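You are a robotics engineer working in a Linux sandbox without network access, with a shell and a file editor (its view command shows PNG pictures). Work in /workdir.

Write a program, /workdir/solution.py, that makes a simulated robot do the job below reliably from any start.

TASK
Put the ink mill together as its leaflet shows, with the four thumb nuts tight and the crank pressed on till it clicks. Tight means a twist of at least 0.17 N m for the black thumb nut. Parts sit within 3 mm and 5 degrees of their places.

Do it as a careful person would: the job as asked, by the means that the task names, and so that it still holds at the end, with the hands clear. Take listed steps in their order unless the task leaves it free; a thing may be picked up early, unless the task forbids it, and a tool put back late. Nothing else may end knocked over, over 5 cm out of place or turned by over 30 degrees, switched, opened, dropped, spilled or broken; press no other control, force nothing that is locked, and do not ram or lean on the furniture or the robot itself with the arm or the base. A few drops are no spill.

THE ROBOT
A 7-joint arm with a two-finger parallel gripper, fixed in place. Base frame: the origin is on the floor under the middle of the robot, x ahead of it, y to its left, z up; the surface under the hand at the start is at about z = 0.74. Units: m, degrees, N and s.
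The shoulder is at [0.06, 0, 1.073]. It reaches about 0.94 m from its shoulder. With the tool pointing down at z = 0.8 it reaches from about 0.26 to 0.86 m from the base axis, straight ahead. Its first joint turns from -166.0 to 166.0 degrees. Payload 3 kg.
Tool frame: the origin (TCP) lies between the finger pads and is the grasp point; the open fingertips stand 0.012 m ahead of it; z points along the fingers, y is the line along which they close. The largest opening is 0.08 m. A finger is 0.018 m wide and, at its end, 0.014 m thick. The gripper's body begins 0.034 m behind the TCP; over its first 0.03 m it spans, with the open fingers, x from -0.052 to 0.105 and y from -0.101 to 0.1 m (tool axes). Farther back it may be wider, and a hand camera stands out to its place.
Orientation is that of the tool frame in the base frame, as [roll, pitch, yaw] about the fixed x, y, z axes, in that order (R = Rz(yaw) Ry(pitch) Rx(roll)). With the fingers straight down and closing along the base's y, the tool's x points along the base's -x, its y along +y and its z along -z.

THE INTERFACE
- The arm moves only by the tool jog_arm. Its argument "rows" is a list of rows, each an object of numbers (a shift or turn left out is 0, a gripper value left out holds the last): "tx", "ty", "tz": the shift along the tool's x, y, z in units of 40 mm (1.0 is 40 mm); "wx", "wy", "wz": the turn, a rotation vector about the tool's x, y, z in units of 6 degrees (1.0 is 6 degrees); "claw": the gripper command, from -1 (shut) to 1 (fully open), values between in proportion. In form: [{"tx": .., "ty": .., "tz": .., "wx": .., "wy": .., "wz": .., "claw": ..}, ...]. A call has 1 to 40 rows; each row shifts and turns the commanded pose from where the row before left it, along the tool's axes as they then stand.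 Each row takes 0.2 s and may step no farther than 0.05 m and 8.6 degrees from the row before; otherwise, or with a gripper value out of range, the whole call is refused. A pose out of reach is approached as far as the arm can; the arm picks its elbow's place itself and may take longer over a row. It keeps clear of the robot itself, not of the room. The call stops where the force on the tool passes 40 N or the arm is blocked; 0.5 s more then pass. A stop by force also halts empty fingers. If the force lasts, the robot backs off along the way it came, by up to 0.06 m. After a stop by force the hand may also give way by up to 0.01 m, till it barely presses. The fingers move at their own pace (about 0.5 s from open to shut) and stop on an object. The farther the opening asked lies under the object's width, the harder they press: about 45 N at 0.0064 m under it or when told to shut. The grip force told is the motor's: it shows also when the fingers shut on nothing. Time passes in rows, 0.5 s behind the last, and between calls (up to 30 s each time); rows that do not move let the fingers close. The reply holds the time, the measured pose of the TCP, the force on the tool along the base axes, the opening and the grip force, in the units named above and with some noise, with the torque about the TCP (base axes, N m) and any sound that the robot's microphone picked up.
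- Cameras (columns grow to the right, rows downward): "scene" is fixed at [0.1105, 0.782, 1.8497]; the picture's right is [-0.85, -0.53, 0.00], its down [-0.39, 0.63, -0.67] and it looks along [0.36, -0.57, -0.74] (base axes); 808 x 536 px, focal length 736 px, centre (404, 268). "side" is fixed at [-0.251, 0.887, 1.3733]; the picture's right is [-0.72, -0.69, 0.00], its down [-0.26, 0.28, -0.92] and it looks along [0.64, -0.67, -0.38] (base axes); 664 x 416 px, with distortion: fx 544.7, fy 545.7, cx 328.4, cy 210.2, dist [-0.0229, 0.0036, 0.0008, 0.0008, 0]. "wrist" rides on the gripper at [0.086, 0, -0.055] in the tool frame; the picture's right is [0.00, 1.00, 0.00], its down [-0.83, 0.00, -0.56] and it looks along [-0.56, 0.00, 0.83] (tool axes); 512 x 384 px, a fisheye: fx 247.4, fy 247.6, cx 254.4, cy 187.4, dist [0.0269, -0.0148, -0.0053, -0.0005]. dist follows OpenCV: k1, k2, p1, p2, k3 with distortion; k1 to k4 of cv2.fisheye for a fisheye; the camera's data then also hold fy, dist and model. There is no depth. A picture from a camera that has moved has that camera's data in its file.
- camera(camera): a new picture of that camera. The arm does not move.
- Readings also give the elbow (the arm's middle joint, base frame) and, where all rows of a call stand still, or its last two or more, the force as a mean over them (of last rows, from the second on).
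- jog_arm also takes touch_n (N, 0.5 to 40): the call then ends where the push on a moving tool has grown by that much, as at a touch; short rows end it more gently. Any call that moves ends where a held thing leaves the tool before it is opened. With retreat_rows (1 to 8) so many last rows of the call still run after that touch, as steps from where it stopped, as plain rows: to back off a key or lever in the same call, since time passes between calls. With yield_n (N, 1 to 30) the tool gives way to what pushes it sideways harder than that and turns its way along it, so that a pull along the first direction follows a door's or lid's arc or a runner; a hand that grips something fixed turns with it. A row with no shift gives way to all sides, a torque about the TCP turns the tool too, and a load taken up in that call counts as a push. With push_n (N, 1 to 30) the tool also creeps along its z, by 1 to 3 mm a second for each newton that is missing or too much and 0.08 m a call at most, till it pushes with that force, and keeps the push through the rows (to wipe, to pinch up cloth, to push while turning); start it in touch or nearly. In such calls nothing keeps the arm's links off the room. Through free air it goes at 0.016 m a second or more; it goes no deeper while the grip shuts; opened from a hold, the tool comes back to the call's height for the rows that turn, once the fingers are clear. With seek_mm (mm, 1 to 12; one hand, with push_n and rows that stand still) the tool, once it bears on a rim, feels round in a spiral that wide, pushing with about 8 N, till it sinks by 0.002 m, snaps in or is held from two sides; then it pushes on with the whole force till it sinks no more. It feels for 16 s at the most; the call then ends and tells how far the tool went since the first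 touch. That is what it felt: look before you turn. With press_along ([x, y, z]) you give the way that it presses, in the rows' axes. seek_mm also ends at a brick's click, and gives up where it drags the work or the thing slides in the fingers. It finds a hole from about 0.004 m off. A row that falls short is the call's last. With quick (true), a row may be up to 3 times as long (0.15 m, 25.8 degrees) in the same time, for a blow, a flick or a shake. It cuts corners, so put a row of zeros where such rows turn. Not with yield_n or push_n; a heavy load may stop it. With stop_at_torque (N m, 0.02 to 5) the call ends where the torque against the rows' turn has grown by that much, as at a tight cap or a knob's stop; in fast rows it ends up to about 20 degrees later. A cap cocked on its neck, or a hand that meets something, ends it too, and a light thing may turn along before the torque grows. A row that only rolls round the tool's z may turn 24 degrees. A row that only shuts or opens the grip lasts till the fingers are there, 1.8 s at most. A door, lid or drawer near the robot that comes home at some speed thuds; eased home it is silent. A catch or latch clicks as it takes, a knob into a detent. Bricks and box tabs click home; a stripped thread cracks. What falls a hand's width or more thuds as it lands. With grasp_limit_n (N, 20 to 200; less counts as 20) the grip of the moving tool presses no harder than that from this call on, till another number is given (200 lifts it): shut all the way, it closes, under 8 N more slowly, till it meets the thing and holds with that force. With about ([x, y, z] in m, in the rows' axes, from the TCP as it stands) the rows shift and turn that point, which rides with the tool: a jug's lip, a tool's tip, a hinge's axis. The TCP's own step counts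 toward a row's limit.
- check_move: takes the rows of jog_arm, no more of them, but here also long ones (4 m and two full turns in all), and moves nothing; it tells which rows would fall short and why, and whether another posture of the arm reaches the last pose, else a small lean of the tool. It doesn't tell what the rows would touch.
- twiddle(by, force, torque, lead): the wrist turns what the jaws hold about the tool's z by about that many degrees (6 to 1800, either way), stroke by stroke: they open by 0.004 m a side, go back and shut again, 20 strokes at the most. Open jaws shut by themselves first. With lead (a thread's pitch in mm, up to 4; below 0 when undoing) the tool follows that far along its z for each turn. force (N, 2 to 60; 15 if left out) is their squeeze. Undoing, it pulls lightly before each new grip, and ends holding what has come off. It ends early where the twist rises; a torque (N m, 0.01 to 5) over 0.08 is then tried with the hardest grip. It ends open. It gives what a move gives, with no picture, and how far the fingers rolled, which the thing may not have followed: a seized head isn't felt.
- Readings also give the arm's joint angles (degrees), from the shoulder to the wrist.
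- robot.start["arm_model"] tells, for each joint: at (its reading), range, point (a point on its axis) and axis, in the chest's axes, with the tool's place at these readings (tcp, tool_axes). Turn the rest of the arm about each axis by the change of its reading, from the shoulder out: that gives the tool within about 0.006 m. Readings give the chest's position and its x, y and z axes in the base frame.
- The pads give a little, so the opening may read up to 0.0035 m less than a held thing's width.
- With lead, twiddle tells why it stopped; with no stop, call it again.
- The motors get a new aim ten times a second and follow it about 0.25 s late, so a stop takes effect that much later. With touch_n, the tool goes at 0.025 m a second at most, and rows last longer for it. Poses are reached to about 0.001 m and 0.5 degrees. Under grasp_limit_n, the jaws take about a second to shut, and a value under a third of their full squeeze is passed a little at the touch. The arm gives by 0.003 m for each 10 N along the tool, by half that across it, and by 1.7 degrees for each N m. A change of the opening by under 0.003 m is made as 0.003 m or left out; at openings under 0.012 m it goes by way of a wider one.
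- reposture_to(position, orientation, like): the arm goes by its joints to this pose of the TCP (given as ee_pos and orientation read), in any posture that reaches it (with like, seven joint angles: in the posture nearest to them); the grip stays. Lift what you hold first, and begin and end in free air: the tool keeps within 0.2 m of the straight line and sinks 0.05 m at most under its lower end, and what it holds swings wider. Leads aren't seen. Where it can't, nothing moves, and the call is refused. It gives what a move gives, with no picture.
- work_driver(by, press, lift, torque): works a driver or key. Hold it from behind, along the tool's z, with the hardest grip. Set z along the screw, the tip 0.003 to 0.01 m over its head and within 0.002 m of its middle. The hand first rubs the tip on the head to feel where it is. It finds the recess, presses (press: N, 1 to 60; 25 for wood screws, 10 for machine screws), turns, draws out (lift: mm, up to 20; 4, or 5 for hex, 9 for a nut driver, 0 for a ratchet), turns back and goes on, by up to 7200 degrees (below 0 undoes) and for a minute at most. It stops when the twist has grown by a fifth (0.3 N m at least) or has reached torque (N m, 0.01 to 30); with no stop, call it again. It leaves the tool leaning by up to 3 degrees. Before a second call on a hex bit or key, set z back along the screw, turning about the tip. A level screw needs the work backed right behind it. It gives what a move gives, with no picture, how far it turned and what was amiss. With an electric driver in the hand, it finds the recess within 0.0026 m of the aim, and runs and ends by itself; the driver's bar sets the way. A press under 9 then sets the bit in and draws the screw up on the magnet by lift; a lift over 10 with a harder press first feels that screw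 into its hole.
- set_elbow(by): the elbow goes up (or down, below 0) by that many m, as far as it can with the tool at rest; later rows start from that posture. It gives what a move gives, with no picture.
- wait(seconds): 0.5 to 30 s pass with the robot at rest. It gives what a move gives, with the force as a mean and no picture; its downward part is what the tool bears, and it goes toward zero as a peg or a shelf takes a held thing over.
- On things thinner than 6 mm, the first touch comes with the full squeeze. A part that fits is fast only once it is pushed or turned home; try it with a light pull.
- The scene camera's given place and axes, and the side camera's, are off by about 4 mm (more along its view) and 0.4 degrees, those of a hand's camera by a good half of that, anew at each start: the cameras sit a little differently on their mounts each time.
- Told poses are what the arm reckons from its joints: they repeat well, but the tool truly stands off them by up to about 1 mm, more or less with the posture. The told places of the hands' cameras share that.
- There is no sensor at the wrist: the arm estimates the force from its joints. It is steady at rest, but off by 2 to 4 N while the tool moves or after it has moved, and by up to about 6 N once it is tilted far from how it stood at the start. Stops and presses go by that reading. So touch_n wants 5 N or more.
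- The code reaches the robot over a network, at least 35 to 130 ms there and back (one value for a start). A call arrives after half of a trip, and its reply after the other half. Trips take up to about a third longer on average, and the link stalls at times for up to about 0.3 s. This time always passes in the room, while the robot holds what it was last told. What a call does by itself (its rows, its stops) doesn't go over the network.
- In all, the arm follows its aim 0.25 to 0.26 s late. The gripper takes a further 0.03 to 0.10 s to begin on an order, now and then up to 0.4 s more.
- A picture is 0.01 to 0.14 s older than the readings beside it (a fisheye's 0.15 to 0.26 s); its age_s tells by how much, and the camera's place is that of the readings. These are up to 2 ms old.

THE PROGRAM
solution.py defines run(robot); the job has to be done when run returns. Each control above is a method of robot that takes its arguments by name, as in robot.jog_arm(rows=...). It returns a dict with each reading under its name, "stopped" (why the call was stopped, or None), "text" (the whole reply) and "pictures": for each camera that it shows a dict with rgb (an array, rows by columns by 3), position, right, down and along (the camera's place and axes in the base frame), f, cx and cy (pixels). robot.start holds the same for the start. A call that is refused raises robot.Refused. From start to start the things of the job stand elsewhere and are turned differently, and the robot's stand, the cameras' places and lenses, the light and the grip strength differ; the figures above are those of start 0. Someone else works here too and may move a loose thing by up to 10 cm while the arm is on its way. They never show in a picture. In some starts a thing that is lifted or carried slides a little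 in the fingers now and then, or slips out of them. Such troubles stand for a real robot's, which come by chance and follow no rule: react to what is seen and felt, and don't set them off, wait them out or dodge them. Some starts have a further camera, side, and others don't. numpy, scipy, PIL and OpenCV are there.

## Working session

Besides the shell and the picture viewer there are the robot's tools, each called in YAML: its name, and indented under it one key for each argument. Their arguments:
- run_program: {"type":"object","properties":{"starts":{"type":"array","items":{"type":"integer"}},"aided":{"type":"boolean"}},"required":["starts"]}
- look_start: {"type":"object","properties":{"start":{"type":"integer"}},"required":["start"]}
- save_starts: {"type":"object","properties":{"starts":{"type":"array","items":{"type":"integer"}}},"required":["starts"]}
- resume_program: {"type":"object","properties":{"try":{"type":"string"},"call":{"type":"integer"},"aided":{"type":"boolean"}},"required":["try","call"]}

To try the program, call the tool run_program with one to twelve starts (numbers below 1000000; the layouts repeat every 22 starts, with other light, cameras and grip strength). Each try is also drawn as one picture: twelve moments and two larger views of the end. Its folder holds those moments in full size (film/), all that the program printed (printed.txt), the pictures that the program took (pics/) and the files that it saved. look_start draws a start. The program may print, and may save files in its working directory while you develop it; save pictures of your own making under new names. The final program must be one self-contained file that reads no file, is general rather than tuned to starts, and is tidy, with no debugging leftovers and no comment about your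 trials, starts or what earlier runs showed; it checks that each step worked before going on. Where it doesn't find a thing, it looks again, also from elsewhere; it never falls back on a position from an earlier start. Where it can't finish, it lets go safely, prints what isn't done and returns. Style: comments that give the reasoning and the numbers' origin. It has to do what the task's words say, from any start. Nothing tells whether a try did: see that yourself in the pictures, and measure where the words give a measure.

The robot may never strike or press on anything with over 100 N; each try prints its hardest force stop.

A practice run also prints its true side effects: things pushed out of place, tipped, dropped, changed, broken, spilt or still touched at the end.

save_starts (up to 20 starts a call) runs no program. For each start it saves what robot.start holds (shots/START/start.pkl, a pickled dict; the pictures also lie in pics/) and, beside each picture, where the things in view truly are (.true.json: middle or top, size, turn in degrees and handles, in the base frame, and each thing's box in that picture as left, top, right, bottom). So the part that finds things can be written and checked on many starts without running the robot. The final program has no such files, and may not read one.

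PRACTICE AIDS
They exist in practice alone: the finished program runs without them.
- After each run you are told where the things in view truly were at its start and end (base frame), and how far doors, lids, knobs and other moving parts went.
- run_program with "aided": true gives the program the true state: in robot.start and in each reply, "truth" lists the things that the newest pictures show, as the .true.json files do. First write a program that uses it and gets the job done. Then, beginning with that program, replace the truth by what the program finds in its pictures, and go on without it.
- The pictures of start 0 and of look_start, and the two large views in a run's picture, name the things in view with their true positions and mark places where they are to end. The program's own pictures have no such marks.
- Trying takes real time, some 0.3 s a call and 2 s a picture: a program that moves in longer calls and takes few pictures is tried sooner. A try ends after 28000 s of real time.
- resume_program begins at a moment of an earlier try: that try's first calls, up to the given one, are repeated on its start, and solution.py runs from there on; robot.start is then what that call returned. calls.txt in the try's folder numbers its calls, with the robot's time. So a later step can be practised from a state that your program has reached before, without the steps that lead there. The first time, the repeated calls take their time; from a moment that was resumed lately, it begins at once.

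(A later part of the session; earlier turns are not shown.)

```bash
cd /workdir; ls; ls dev runs; cat dev/p1_geom.py
```

```text
dev
pics
runs
shots
solution.py
start0
dev:
M3.pkl
base0.py
camutil.py
frame0.pkl
frames.pkl
joint.py
joint0.pkl
m_frame.py
metro.py
p1_geom.py
p2_shapes.py
p3_find.py
p4_arm.py
sheet.py
t1.py
t2.py
t3.py
t4.py
t5.py
t6.py
t7.py
x_dev.py
x_exp.py

runs:
002_start0
003_start0
004_start3
005_start3
import itertools

import cv2
import numpy as np
from scipy.spatial import ConvexHull, cKDTree
from scipy.spatial.transform import Rotation

MM = 0.001
EX, EY, EZ = np.eye(3)


# ---------------------------------------------------------------- poses

def unit(v):
    v = np.asarray(v, float)
    return v / np.maximum(np.linalg.norm(v, axis=-1, keepdims=True), 1e-12)


def pose(p=(0, 0, 0), R=None):
    T = np.eye(4)
    T[:3, 3] = p
    if R is not None:
        T[:3, :3] = R
    return T


def shift(x=0.0, y=0.0, z=0.0):
    return pose((x, y, z))


def turn(axis, degrees):
    return pose(R=Rotation.from_rotvec(unit(axis) * degrees, degrees=True).as_matrix())


def inv(T):
    return pose(-T[:3, :3].T @ T[:3, 3], T[:3, :3].T)


def apply(T, points):
    return np.asarray(points, float) @ T[:3, :3].T + T[:3, 3]


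def motion(x):
    """The pose given by six numbers: a shift (m) and a rotation vector (rad)."""
    return pose(x[:3], Rotation.from_rotvec(x[3:6]).as_matrix())


def numbers(T):
    return np.r_[T[:3, 3], Rotation.from_matrix(T[:3, :3]).as_rotvec()]


def gap(A, B):
    """How far two poses lie apart, in m and in degrees."""
    x = numbers(inv(A) @ B)
    return np.linalg.norm(x[:3]), np.degrees(np.linalg.norm(x[3:]))


def angle(a, b):
    return np.degrees(np.arccos(np.clip(unit(a) @ unit(b), -1, 1)))


def heading(v):
    return np.degrees(np.arctan2(v[1], v[0]))


def across(v):
    """Two unit vectors square to v and to each other."""
    a = unit(np.cross(v, EZ if abs(unit(v)[2]) < 0.9 else EX))
    return a, np.cross(unit(v), a)


# ---------------------------------------------------------------- shapes

class Shape:
    """A rigid thing: convex solids, and the edges by which a camera knows it.

    It is built from measures in mm and kept in m.
    """

    def __init__(self, spacing=1.5, colour=None):
        self.spacing, self.colour = spacing * MM, colour
        self.solids, self.colours, self.rods, self._edges = [], [], [], []

    def hull(self, corners):
        corners = np.array(corners, float) * MM
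        planes = ConvexHull(corners).equations
        planes = planes[np.sort(np.unique(planes.round(7), axis=0, return_index=True)[1])]
        self.solids.append((corners, planes))
        self.colours.append(self.colour)

    def line(self, a, b, crease=False):
        a, b = np.array(a, float) * MM, np.array(b, float) * MM
        n = max(1, int(np.linalg.norm(b - a) / self.spacing + 0.3))
        points = a + np.outer((np.arange(n) + 0.5) / n, b - a)
        self._edges.append((points, np.tile(unit(b - a), (n, 1)), np.full(n, crease)))

    def arc(self, centre, u, v, radius, start=0, end=360):
        n = max(2, int(np.radians(end - start) * radius * MM / min(self.spacing, MM) + 0.3))
        a = np.radians(start + (end - start) * (np.arange(n) + 0.5) / n)[:, None]
        points = (np.array(centre) + radius * (np.cos(a) * u + np.sin(a) * v)) * MM
        self._edges.append((points, np.cos(a) * v - np.sin(a) * u, np.zeros(n, bool)))

    def box(self, x, y, z, edges=True):
        corners = np.array(list(itertools.product(x, y, z)), float)
        self.hull(corners)
        for i, j in itertools.combinations(range(8), 2):
            if edges and i ^ j in (1, 2, 4):
                self.line(corners[i], corners[j], crease=True)

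    def rod(self, a, b, ra, rb=None, rims=(0, 1)):
        a, b, rb = np.array(a, float), np.array(b, float), ra if rb is None else rb
        u, v = across(b - a)
        ring = np.array([np.cos(t) * u + np.sin(t) * v for t in np.arange(16) * np.pi / 8])
        self.hull(np.r_[a + ra * ring, b + rb * ring])
        self.rods.append((a * MM, b * MM, ra * MM, rb * MM))
        for k in rims:
            self.arc((a, b)[k], u, v, (ra, rb)[k])

    def done(self):
        """Finishes the shape. Seams between flush boxes are no edges and are dropped."""
        self.corners = np.concatenate([c for c, _ in self.solids])
        if self._edges:
            points, tangents, crease = (np.concatenate(a) for a in zip(*self._edges))
            u, v = np.roll(tangents, 1, axis=1), np.roll(tangents, 2, axis=1)
            filled = sum(self.depth(points + 0.2 * MM * (i * u + j * v)) > 0
                         for i in (-1, 1) for j in (-1, 1))
            keep = ~crease | (filled % 2 == 1)
            self.points, self.tangents = points[keep], tangents[keep]
        return self

    def skin(self, spacing):
        """Points spread over the surface, their outward normals and their colours."""
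        rng = np.random.default_rng(0)
        found = []
        for (corners, _), colour in zip(self.solids, self.colours):
            hull = ConvexHull(corners)
            faces = corners[hull.simplices]
            area = np.linalg.norm(np.cross(*(faces[:, 1:] - faces[:, :1]).swapaxes(0, 1)), axis=1)
            n = int(area.sum() / 2 / spacing ** 2) + 1
            pick = np.searchsorted(np.cumsum(area), (np.arange(n) + 0.5) / n * area.sum())
            points = np.einsum("ni,nij->nj", rng.dirichlet(np.ones(3), n), faces[pick])
            found.append((points, hull.equations[pick, :3], np.full(n, colour, object)))
        points, normals, colours = (np.concatenate(a) for a in zip(*found))
        outer = self.depth(points + 0.3 * MM * normals) < 0
        return points[outer], normals[outer], colours[outer]

    def depth(self, points):
        """How deep points lie inside; below zero, how far outside at least."""
        return np.max([-(points @ p[:, :3].T + p[:, 3]).max(1) for _, p in self.solids], axis=0)

    def hides(self, points, eye, grow=-0.12 * MM):
        """Which points the shape, grown by a margin, hides from the eye."""
        hidden = np.zeros(len(points), bool)
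        rays = points - eye
        ways = unit(rays)
        for corners, planes in self.solids:
            middle = corners.mean(0)
            reach = np.linalg.norm(corners - middle, axis=1).max() + 2 * abs(grow)
            off = np.sum((middle - eye) ** 2) - (ways @ (middle - eye)) ** 2
            near = np.flatnonzero((off < reach ** 2) & ~hidden)
            rate = rays[near] @ planes[:, :3].T
            t = (grow - planes[:, :3] @ eye - planes[:, 3]) / np.where(rate == 0, 1e-15, rate)
            enter = np.where(rate < 0, t, 0).max(1)
            leave = np.where(rate >= 0, t, 1).min(1)
            hidden[near] = np.maximum(enter, 0) < np.minimum(leave, 1)
        return hidden

    def outline(self, eye):
        """Points and tangents of all edges, with the flanks of the rods as the eye sees them."""
        points, tangents = [self.points], [self.tangents]
        for a, b, ra, rb in self.rods:
            length, axis = np.linalg.norm(b - a), unit(b - a)
            along = (eye - a) @ axis
            away = eye - a - along * axis
            cos = np.clip((ra + (rb - ra) * along / length) / np.linalg.norm(away), -1, 1)
            n = max(1, int(length / self.spacing + 0.3))
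            for side in (-1, 1):
                out = cos * unit(away) + side * np.sqrt(1 - cos ** 2) * np.cross(axis, unit(away))
                first, last = a + ra * out, b + rb * out
                points.append(first + np.outer((np.arange(n) + 0.5) / n, last - first))
                tangents.append(np.tile(unit(last - first), (n, 1)))
        return np.concatenate(points), np.concatenate(tangents)


# ---------------------------------------------------------------- pictures

class View:
    """A picture with its camera. `mount` corrects the camera's told place."""

    def __init__(self, picture, mount=np.eye(4)):
        self.rgb = np.ascontiguousarray(picture["rgb"])
        axes = np.array([picture["right"], picture["down"], picture["along"]], float).T
        self.told = pose(picture["position"], Rotation.from_matrix(axes).as_matrix())
        self.T = self.told @ mount
        self.focal = np.array([picture["f"], picture.get("fy", picture["f"])])
        self.centre = np.array([picture["cx"], picture["cy"]])
        self.fisheye = picture.get("model") == "fisheye"
        self.dist = np.array(picture.get("dist", np.zeros(5)), float)
        self.size = np.array(self.rgb.shape[1::-1])
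        self.cover = []  # posed shapes that stand in this view's way
        self.smooth = cv2.GaussianBlur(self.rgb.astype(np.float32), (0, 0), 0.6)

    @property
    def eye(self):
        return self.T[:3, 3]

    def _stretch(self, t):
        k = self.dist
        return 1 + t ** 2 * (k[0] + t ** 2 * (k[1] + t ** 2 * (k[2] + t ** 2 * k[3])))

    def pixels(self, q):
        """Pixels of points that are given in the camera's axes."""
        if self.fisheye:
            r = np.maximum(np.hypot(q[..., 0], q[..., 1]), 1e-12)
            t = np.minimum(np.arctan2(r, q[..., 2]), 1.4)
            xy = q[..., :2] * (t * self._stretch(t) / r)[..., None]
        else:
            xy = q[..., :2] / np.maximum(q[..., 2:], 1e-6)
            r2 = np.minimum(np.sum(xy ** 2, axis=-1, keepdims=True), 2)
            xy = xy * (1 + r2 * (self.dist[0] + r2 * self.dist[1]))
        return xy * self.focal + self.centre

    def project(self, points):
        return self.pixels(apply(inv(self.T), points))

    def rays(self, pixels):
        xy = (np.asarray(pixels, float) - self.centre) / self.focal
        bent = np.maximum(np.linalg.norm(xy, axis=-1, keepdims=True), 1e-9)
        t = bent
        for _ in range(8):
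            t = bent / (self._stretch(t) if self.fisheye
                        else 1 + t ** 2 * (self.dist[0] + t ** 2 * self.dist[1]))
        t = t if self.fisheye else np.arctan(t)
        return np.concatenate([xy / bent * np.sin(t), np.cos(t)], axis=-1) @ self.T[:3, :3].T

    def on_level(self, pixels, z):
        rays = self.rays(pixels)
        return self.eye + rays * (z - self.eye[2]) / np.minimum(rays[..., 2:], -1e-3)

    def inside(self, pixels, margin=3):
        ok = np.all((pixels > margin) & (pixels < self.size - 1 - margin), axis=-1)
        if self.fisheye:  # its picture fades to black outside a circle
            ok &= np.linalg.norm(pixels - self.centre, axis=-1) < 1.03 * self.focal[0] - margin
        return ok

    def sample(self, pixels, image=None):
        """Colours (or another image's values) between the pixels."""
        image = self.smooth if image is None else image
        flat = np.asarray(pixels, np.float32).reshape(-1, 2)
        padded = np.zeros((len(flat) // 1024 + 1, 1024, 2), np.float32)
        padded.reshape(-1, 2)[:len(flat)] = flat
        out = cv2.remap(image, padded, None, cv2.INTER_CUBIC, borderMode=cv2.BORDER_REPLICATE)
        return out.reshape((-1,) + image.shape[2:])[:len(flat)].reshape(
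            np.shape(pixels)[:-1] + image.shape[2:])


class Edges:
    """The visible edges of a posed shape, matched to the edges in a picture.

    Each edge point looks along its normal for the steepest change of colour,
    up to `reach` pixels away, and prefers a near one.
    """

    def __init__(self, view, shape, T, reach, cover=()):
        eye = apply(inv(T), view.eye)
        points, tangents = shape.outline(eye)
        world = apply(T, points)
        at = view.project(world)
        keep = np.flatnonzero(view.inside(at, 4))
        keep = keep[~shape.hides(points[keep], eye)]
        for other, place in cover:
            back = inv(place)
            keep = keep[~other.hides(apply(back, world[keep]), apply(back, view.eye), 0.7 * MM)]
        way = view.project(apply(T, points[keep] + 1e-4 * tangents[keep])) - at[keep]
        self.view, self.index, self.points = view, keep, points[keep]
        at, along = at[keep], unit(way)
        self.normals = along[:, ::-1] * [1, -1]

        steps = np.arange(-reach - 1, reach + 1.01, 0.5)
        line = at[:, None] + steps[:, None] * self.normals[:, None]
        profile = np.mean([view.sample(line + s * along[:, None]) for s in (-1.5, 0, 1.5)], axis=0)
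        slope = np.linalg.norm(profile[:, 2:] - profile[:, :-2], axis=2)
        steps = steps[2:-2]
        left, mid, right = slope[:, :-2], slope[:, 1:-1], slope[:, 2:]
        merit = np.where((mid > left) & (mid >= right), np.sqrt(mid), 0)
        merit = merit * np.exp(-0.5 * (steps / (0.6 * reach)) ** 2)
        best = (np.arange(len(at)), merit.argmax(1))
        bend = np.minimum(left[best] - 2 * mid[best] + right[best], -1e-6)
        self.offset = steps[best[1]] + np.clip(0.25 * (left[best] - right[best]) / bend, -0.3, 0.3)
        self.found = at + self.offset[:, None] * self.normals
        self.strength = np.where(merit[best] > 0, mid[best], 0)

        # Grain gives slopes of about 4. An edge seen end-on tells little, and
        # two edges that lie nearer together than the blur pull at each other.
        self.weight = self.strength ** 2 / (self.strength ** 2 + 8.0 ** 2)
        scale = 1e-4 * view.focal[0] / np.linalg.norm(world[keep] - view.eye, axis=1)
        self.share = np.minimum(np.linalg.norm(way, axis=1) / scale, 1)
        if len(at):
            i, j = cKDTree(at).query_pairs(4.0, output_type="ndarray").T
            apart = np.abs(np.sum((at[i] - at[j]) * self.normals[i], axis=1))
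            crowded = (apart > 0.6) & (apart < 3) & (np.abs(np.sum(along[i] * along[j], 1)) > 0.8)
            self.share[np.unique(np.r_[i[crowded], j[crowded]])] *= 0.15
        self.weight *= self.share

    def misses(self, T, camera=None, points=None):
        """Pixels by which the edges of the shape at T miss those found."""
        camera = self.view.T if camera is None else camera
        at = self.view.pixels(apply(inv(camera) @ T, self.points if points is None else points))
        return np.sum((at - self.found) * self.normals, axis=1)

    def support(self, T):
        """The share of the edges that the picture bears out."""
        hit = (np.abs(self.misses(T)) < 1.0) & (self.strength > 6)
        return np.sum(self.share * hit) / max(np.sum(self.share), 1e-9)


def solve(misses, weight, x, spread, scale, rounds=4):
    """Robust least squares. `spread` is how far each unknown is expected from zero.

    Gives the unknowns and their covariance. Neighbouring edge points share
    their errors, so each counts as good to one pixel only.
    """
    x, spread = np.array(x, float), np.asarray(spread, float)
    r = misses(x)
    J = np.array([(misses(x + 1e-6 * e) - r) / 1e-6 for e in np.eye(len(x))]).T
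    for _ in range(rounds):
        w = weight / (1 + (r / scale) ** 2) ** 2
        cov = np.linalg.inv(J.T @ (w[:, None] * J) + np.diag(spread ** -2))
        step = -cov @ (J.T @ (w * r) + x / spread ** 2)
        x, r = x + step, r + J @ step
    return x, cov
```

```bash
cd /workdir; cat dev/p2_shapes.py dev/p3_find.py dev/p4_arm.py
```

```text
# ---------------------------------------------------------------- the mill
# Measures are in mm, taken from close pictures of the parts. The mill's axes:
# x from the dish to the back, y toward the gears, z up; the origin lies on the
# table amid the four studs. Each part is drawn turned as it sits in the mill.

WALL_Y, STUD_X, PITCH = 54, 66, 37  # the walls' middles, the studs, slot to slot
BASE_TOP, SLOT_FLOOR, WALL_TOP, STUD_TOP = 10, 45, 67, 88
AXLE_Z, BAR_HEIGHT, GUARD_Y = 61, 12, 78
SIDES = (-1, 1)


def span(side, a, b):
    return sorted((side * a, side * b))


def frame_shape():
    s = Shape(2.0, "green")
    s.box((-81.5, 81.5), (-65.6, 91.3), (0, BASE_TOP))
    for k in SIDES:
        wall = span(k, WALL_Y - 3.9, WALL_Y + 3.9)
        s.box((-57.4, 57.4), wall, (BASE_TOP, SLOT_FLOOR))
        for j in SIDES:
            s.box(span(j, 9.4, PITCH - 9.4), wall, (SLOT_FLOOR, WALL_TOP))
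            s.box(span(j, PITCH + 9.4, 57.4), wall, (SLOT_FLOOR, WALL_TOP))
            s.box(span(j, 57.4, 74.6), span(k, WALL_Y - 6.7, WALL_Y + 6.7), (BASE_TOP, WALL_TOP))
    s.colour = None
    for k in SIDES:
        s.rod((k * STUD_X, GUARD_Y, BASE_TOP), (k * STUD_X, GUARD_Y, 30.5), 2, rims=(1,))
        for j in SIDES:
            s.rod((j * STUD_X, k * WALL_Y, WALL_TOP), (j * STUD_X, k * WALL_Y, STUD_TOP), 2.9)
            s.arc((j * 75, k * 30, 11.2), EX, EY, 3.8)  # the heads of the screws in the base
    return s.done()


def dish_shape():
    s = Shape(1.5, "blue")
    for x, y, r, z in ((27, 40, 8, 16), (24.5, 37.5, 6, 16), (26.4, 39.3, 8, 0)):
        for j in SIDES:
            s.line((j * x, r - y, z), (j * x, y - r, z))
            s.line((r - x, j * y, z), (x - r, j * y, z))
            for k in SIDES:
                s.arc((j * (x - r), k * (y - r), z), j * EX, k * EY, r, 0, 90)
    s.hull([(j * (x - a), k * (y - b), z) for j in SIDES for k in SIDES
            for x, y, z in ((27, 40, 16), (26.4, 39.3, 0)) for a, b in ((0, 8), (2.4, 2.4), (8, 0))])
    return s.done()


def block_shape():
    s = Shape(1.0, "brass")
    s.box((-6.5, 6.5), (-7.4, 7.4), (0, 10.7), edges=False)
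    for j in SIDES:
        s.box(span(j, 6.5, 8.7), (-7.4, 7.4), (0, 22))
        s.line((-6.5, j * 7.4, 0), (6.5, j * 7.4, 0))
        s.arc((0, j * 7.4, 16.3), EX, EZ, 5.3, 180, 360)
        for k in SIDES:
            s.box(span(j, 8.7, 12.9), span(k, 4.4, 7.4), (0, 22))
    return s.done()


def roller_shape(drive):
    s = Shape(1.5, "grey" if drive else "white")
    s.rod((0, -27.5, 0), (0, 27.5, 0), 18.2)
    s.colour = "brown"
    s.rod((0, 72.2, 0), (0, 80.2, 0), 18.4)
    s.colour = None
    s.rod((0, -68, 0), (0, 72.2, 0), 4.9, rims=(0,))
    for k in SIDES:
        s.rod((0, k * 42.1, 0), (0, k * 44.6, 0), 8)
    if drive:
        s.rod((0, -83, 0), (0, -68, 0), 3.8, rims=(0,))
    return s.done()


def bar_shape():
    s = Shape(1.5, "white")
    s.box((-75, 75), (-7, 7), (0, BAR_HEIGHT + 0.2))
    s.colour = None
    for k in SIDES:
        s.arc((k * STUD_X, 0, BAR_HEIGHT + 0.2), EX, EY, 3.45)
        s.rod((k * PITCH / 2, 0, BAR_HEIGHT), (k * PITCH / 2, 0, 22), 2.3, rims=(0,))
    return s.done()


def nut_shape():
    s = Shape(1.0, "black")
    s.rod((0, 0, 0), (0, 0, 16), 11.9)
    for z in (0, 16):
        s.arc((0, 0, z), EX, EY, 3.45)
    return s.done()


def hopper_shape():
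    s = Shape(1.5, "copper")
    s.box((-13, 13), (-61, 61), (0, 2.8))
    s.rod((0, 0, 2.8), (0, 0, 20), 9.5, 21, rims=())
    s.rod((0, 0, 20), (0, 0, 36), 21, rims=())
    s.arc((0, 0, 36), EX, EY, 20.2)
    for k in SIDES:
        s.arc((0, k * WALL_Y, 2.8), EX, EY, 2.9)
    return s.done()


def guard_shape():
    s = Shape(2.0, "red")
    s.box((-59.5, 59.5), (-7.9, 7.9), (71.5, 75))
    s.box((-59.5, 59.5), (5, 7.9), (17, 71.5))
    for k in SIDES:
        s.box(span(k, 59.5, 72.9), (-7.9, 7.9), (0, 75))
    return s.done()


def crank_shape():
    """The origin is the mouth of the bore."""
    s = Shape(1.0, "brown")
    s.rod((0, -5.5, -40), (0, -35, -40), 6.3, 7.8, rims=())
    s.rod((0, -35, -40), (0, -40, -40), 7.8, 5.5, rims=(1,))
    s.colour = None
    s.rod((0, 0, 0), (0, -19, 0), 9)
    s.arc((0, 0, 0), EX, EZ, 4.6)
    s.box((-6.6, 6.6), (-5.5, 0), (-46.7, -7.5))
    return s.done()


# ---------------------------------------------------------------- finding things

TABLE_Z = 0.74  # told by the task
SHOULDER = np.array([0.06, 0.0, 1.073])

# Hue (degrees), saturation and brightness of each colour, as ranges, after the
# picture has been divided by the colour of the table around it.
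COLOURS = {
    "green": ((100, 180), (0.16, 1), (0, 9)),
    "blue": ((205, 240), (0.22, 1), (0.2, 9)),
    "brass": ((31, 62), (0.25, 1), (0.2, 9)),
    "brown": ((10, 32), (0.25, 0.78), (0.15, 1.0)),
    "copper": ((10, 36), (0.48, 1), (0.3, 9)),
    "red": ((-15, 12), (0.35, 1), (0.2, 9)),
    "black": ((-60, 300), (0, 0.25), (0, 0.63)),
    "grey": ((-60, 300), (0, 0.16), (0.35, 0.92)),
    "white": ((-60, 300), (0, 0.16), (1.16, 9)),
    "table": ((-60, 300), (0, 0.11), (0.7, 1.2)),
}


def colour_maps(view):
    """For each colour a map of the picture: 1 where it shows, else 0."""
    if not hasattr(view, "maps"):
        grid = np.mgrid[0:view.size[0]:4, 0:view.size[1]:4].T
        reach = np.linalg.norm(view.on_level(grid, TABLE_Z)[..., :2] - (0.45, 0), axis=-1)
        small = view.smooth[::4, ::4] + 1
        plain = view.inside(grid) & (small.min(2) > 0.55 * small.max(2)) & (small.max(2) > 30)
        near = plain & (reach < 0.5) if np.sum(plain & (reach < 0.5)) > 500 else plain
        tint = np.log(small[..., ::2] / small[..., 1:2])
        # The table is the commonest plain colour: climb to the peak of the tints.
        peak = np.median(tint[near], axis=0)
        for width in (0.1, 0.06, 0.04):
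            alike = np.exp(-0.5 * np.sum((tint - peak) ** 2, axis=2) / width ** 2) * plain
            peak = np.average(tint[near], axis=0, weights=alike[near] + 1e-9)
        green = small[..., 1]
        light = np.full_like(green, np.median(green[near & (alike >= np.median(alike[near]))]))
        for width, blur in ((0.35, 16), (0.15, 7)):  # follow the shadows, pass over the things
            w = (alike * np.exp(-0.5 * (np.log(green / light) / width) ** 2)).astype(np.float32)
            light = ((cv2.GaussianBlur(w * green, (0, 0), blur) + 0.01 * light)
                     / (cv2.GaussianBlur(w, (0, 0), blur) + 0.01))
        table = cv2.resize(light, tuple(view.size))[..., None] * np.exp([peak[0], 0, peak[1]])
        hsv = cv2.cvtColor(((view.smooth + 1) / table).astype(np.float32), cv2.COLOR_RGB2HSV)
        hsv[..., 0] = (hsv[..., 0] + 60) % 360 - 60
        seen = view.inside(np.mgrid[0:view.size[0], 0:view.size[1]].T)
        view.maps = {name: (cv2.inRange(hsv, *np.array(box, float).T) > 0) & seen
                     for name, box in COLOURS.items()}
    return view.maps


def shows(view, colour, pixels):
    """Whether these pixels have that colour."""
    u, v = np.clip(np.rint(pixels).astype(int), 0, view.size - 1).T
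    return colour_maps(view)[colour][v, u]


def covered(view, points, cover, grow=0.0):
    """Which points lie behind one of the posed shapes in `cover`."""
    hidden = np.zeros(len(points), bool)
    for shape, T in cover:
        back, free = inv(T), np.flatnonzero(~hidden)
        hidden[free] = shape.hides(apply(back, points[free]), apply(back, view.eye), grow)
    return hidden


def blobs(view, colour, cover, low, high):
    """Patches of a colour between two areas (m^2), each as points on the table behind it."""
    mask = cv2.morphologyEx(colour_maps(view)[colour].astype(np.uint8), cv2.MORPH_OPEN,
                            np.ones((2, 2), np.uint8), anchor=(0, 0))
    v, u = np.nonzero(mask)
    floor = view.on_level(np.c_[u, v], TABLE_Z)
    away = (np.linalg.norm(floor[:, :2] - SHOULDER[:2], axis=1) > 1.15)
    away[~away] = covered(view, floor[~away], cover, 2 * MM)
    mask[v[away], u[away]] = 0
    _, labels = cv2.connectedComponents(cv2.dilate(mask, np.ones((3, 3), np.uint8)))
    label, floor = labels[v, u][~away], floor[~away]
    area = (np.linalg.norm(floor - view.eye, axis=1) / view.focal[0]) ** 2
    areas = np.bincount(label, area)
    return [floor[label == k][::np.sum(label == k) // 120 + 1] for k in np.argsort(-areas)
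            if low < areas[k] < high and np.sum(label == k) > 8]


class Kind:
    """One kind of part: its shape, the colour that gives it away and the ways it can lie.

    `rests` are turns of the shape, the upright one first; `period` is the turn
    about the vertical that leaves the upright part looking the same.
    """

    def __init__(self, name, shape, colour, period, rests=(), grain=2.0):
        self.name, self.shape, self.colour, self.period = name, shape, colour, period
        self.skin, self.normals, self.colours = shape.skin(grain * MM)
        key = self.colours == colour
        self.anchor, self.area = self.skin[key].mean(0), key.sum() * (grain * MM) ** 2 / 4
        self.middle = (shape.corners.min(0) + shape.corners.max(0)) / 2
        self.radius = np.linalg.norm(shape.corners - self.middle, axis=1).max()
        self.rests = [shift(z=-apply(R, shape.corners)[:, 2].min()) @ R for R in rests or [pose()]]

    def likeness(self, view, T, cover=None):
        """The share of the part's visible skin that has the right colour.

        With `cover` given, also tells what share of the skin is in sight at all.
        """
        eye = apply(inv(T), view.eye)
        facing = np.sum(unit(eye - self.skin) * self.normals, axis=1)
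        pick = np.flatnonzero((facing > 0.2) & (self.colours != None))  # noqa: E711
        pick = pick[::len(pick) // 250 + 1]
        if cover is not None:
            pick = pick[~self.shape.hides(self.skin[pick], eye)]
        world = apply(T, self.skin[pick])
        pixels = view.project(world)
        weight = facing[pick] * view.inside(pixels)
        if cover is not None:
            weight = weight * ~covered(view, world, cover)
        right = np.zeros(len(pick))
        for colour in set(self.colours[pick]):
            some = self.colours[pick] == colour
            right[some] = shows(view, colour, pixels[some])
        share = weight @ right / max(weight.sum(), 1e-9)
        return share if cover is None else (share, weight.sum() / max(facing[pick].sum(), 1e-9))


ON_TABLE = (0.02, 0.02, 1e-6, 1e-6, 1e-6, 0.5)  # spreads of a thing that lies on the table


def fit(shape, views, T, spread=ON_TABLE, reaches=(5, 3, 2), cover=(), axes=None):
    """Moves a shape till its edges meet those in the views.

    `spread` tells how far it may well lie from T, along and about `axes`: by
    default the base's axes, through the shape's middle. Gives the pose, the
    share of its edges that were seen and the covariance in those axes.
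    """
    if axes is None:
        axes = pose(apply(T, shape.corners.mean(0)))
    rest, x = inv(axes) @ T, np.zeros(6)
    for reach in reaches:
        edges = [Edges(v, shape, axes @ motion(x) @ rest, reach, [*cover, *v.cover]) for v in views]
        x, cov = solve(lambda y: np.concatenate([e.misses(axes @ motion(y) @ rest) for e in edges]),
                       np.concatenate([e.weight for e in edges]), x, spread, 0.45 * reach)
    T = axes @ motion(x) @ rest
    support = np.average([e.support(T) for e in edges], weights=[len(e.points) + 1e-9 for e in edges])
    return T, support, cov


def guesses(kind, view, blob, rest):
    """Poses of a part, resting that way, that would explain a blob; the best first."""
    anchor = apply(rest, kind.anchor)
    share = anchor[2] / (view.eye[2] - TABLE_Z)
    middle = blob.mean(0) + share * (view.eye - blob.mean(0))

    def merit(T):
        back = inv(T)
        return kind.likeness(view, T) * np.mean(
            kind.shape.hides(apply(back, blob), apply(back, view.eye), 1.0 * MM))

    def posed(x):
        return shift(*middle) @ shift(x[0], x[1]) @ turn(EZ, x[2]) @ shift(*-anchor) @ rest

    step = min(15, np.degrees(0.006 / kind.radius))
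    period = kind.period if rest is kind.rests[0] else 360
    yaws = np.linspace(0, period, max(1, int(period / step)), endpoint=False)
    merits = np.array([merit(posed((0, 0, a))) for a in yaws])
    peaks = np.flatnonzero((merits >= np.roll(merits, 1)) & (merits >= np.roll(merits, -1))
                           & (merits > max(0.1, 0.7 * merits.max())))
    found = []
    for k in sorted(peaks, key=lambda k: -merits[k])[:3]:
        x, best = np.array([0, 0, yaws[k]]), merits[k]
        for size in (4, 2, 1):
            for move in np.diag([size * MM, size * MM, step * size / 8 * (period > 0)]):
                for sign in SIDES:
                    while (better := merit(posed(x + sign * move))) > best + 1e-3:
                        x, best = x + sign * move, better
        found.append((best, posed(x)))
    return sorted(found, key=lambda f: -f[0])


# ---------------------------------------------------------------- the arm

DOWN = pose(R=np.diag([-1.0, 1.0, -1.0]))  # fingers down, camera on the side of -x
FINGERTIP = 0.012
FLANGE_TO_TCP, WRIST_OFFSET = 0.21, 0.088  # from the arm model's joint axes
UPPER_ARM, FOREARM = 0.3266, 0.3928  # shoulder to elbow to wrist


def posture(T):
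    """The elbow and the wrist's centre, and the angles of joints 6 and 7, with the tool at T.

    This is the posture of longest reach: elbow up, wrist on the shoulder's side.
    """
    axis = T[:3, 2]
    top = T[:3, 3] - FLANGE_TO_TCP * axis
    toward = unit(SHOULDER - top - ((SHOULDER - top) @ axis) * axis)
    wrist = top + WRIST_OFFSET * toward
    reach = np.linalg.norm(wrist - SHOULDER)
    out = (wrist - SHOULDER) / reach
    along = min((UPPER_ARM ** 2 - FOREARM ** 2 + reach ** 2) / (2 * reach), UPPER_ARM)
    elbow = (SHOULDER + along * out
             + np.sqrt(UPPER_ARM ** 2 - along ** 2) * unit((axis @ out) * out - axis))
    forearm = unit(wrist - elbow)
    bend = np.degrees(np.arctan2(-forearm @ toward, forearm @ axis))
    roll = np.degrees(np.arctan2(-toward @ T[:3, 1], toward @ T[:3, 0]))
    return elbow, wrist, bend, (roll + 225) % 360 - 225


def polar(T):
    """A pose as distance, bearing and height from the shoulder, lean (two numbers) and spin."""
    bearing = heading(T[:3, 3] - SHOULDER)
    R = (turn(EZ, -bearing) @ T)[:3, :3]
    lean = unit(np.cross(-EZ, R[:, 2])) * angle(-EZ, R[:, 2])
    spin = heading(-(Rotation.from_rotvec(-lean, degrees=True).apply(R[:, 0])))
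    return np.array([np.linalg.norm((T[:3, 3] - SHOULDER)[:2]), bearing, T[2, 3], *lean[:2],
                     (spin + 135) % 360 - 135])


def from_polar(x):
    lean = pose(R=Rotation.from_rotvec((x[3], x[4], 0), degrees=True).as_matrix())
    return (shift(*SHOULDER[:2], x[2]) @ turn(EZ, x[1]) @ shift(x[0]) @ lean
            @ turn(EZ, x[5]) @ DOWN)


def straight(A, B, step, degrees=7.0):
    """Poses on the straight way from A (left out) to B."""
    distance, turned = gap(A, B)
    n = max(1, int(np.ceil(max(distance / step, turned / degrees))))
    x = numbers(inv(A) @ B)
    return [A @ motion(x * k / n) for k in range(1, n + 1)]


class Arm:
    """The robot's controls in terms of poses. `T` is the measured pose, `aim` the commanded."""

    def __init__(self, robot):
        self.robot, self.opening = robot, None
        self.read(robot.start)
        self.aim = self.T

    def read(self, reply):
        self.T = pose(reply["ee_pos"],
                      Rotation.from_euler("xyz", reply["orientation"], degrees=True).as_matrix())
        self.force = np.array(reply["contact_force"])
        self.width, self.squeeze = reply["width"], reply["finger_force"]
        self.joints = np.array(reply["joint angles"])
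        self.stopped, self.text = reply["stopped"], reply["text"]
        return reply

    def follow(self, poses, opening=None, **options):
        """Moves through the poses, one a row. Tells whether it came to the last."""
        for first in range(0, len(poses), 40):
            rows = []
            for T in poses[first:first + 40]:
                x = numbers(inv(self.aim) @ T)
                rows.append(dict(zip(("tx", "ty", "tz", "wx", "wy", "wz"),
                                     map(float, np.r_[x[:3] / 0.04, np.degrees(x[3:]) / 6]))))
                self.aim = T
            if opening is not None and opening != self.opening:
                rows[0]["claw"], self.opening = float(np.clip(opening / 0.04 - 1, -1, 1)), opening
            self.read(self.robot.jog_arm(rows=rows, **options))
            if self.stopped or "out of reach" in self.text:
                self.aim = self.T
                return False
        return True
```

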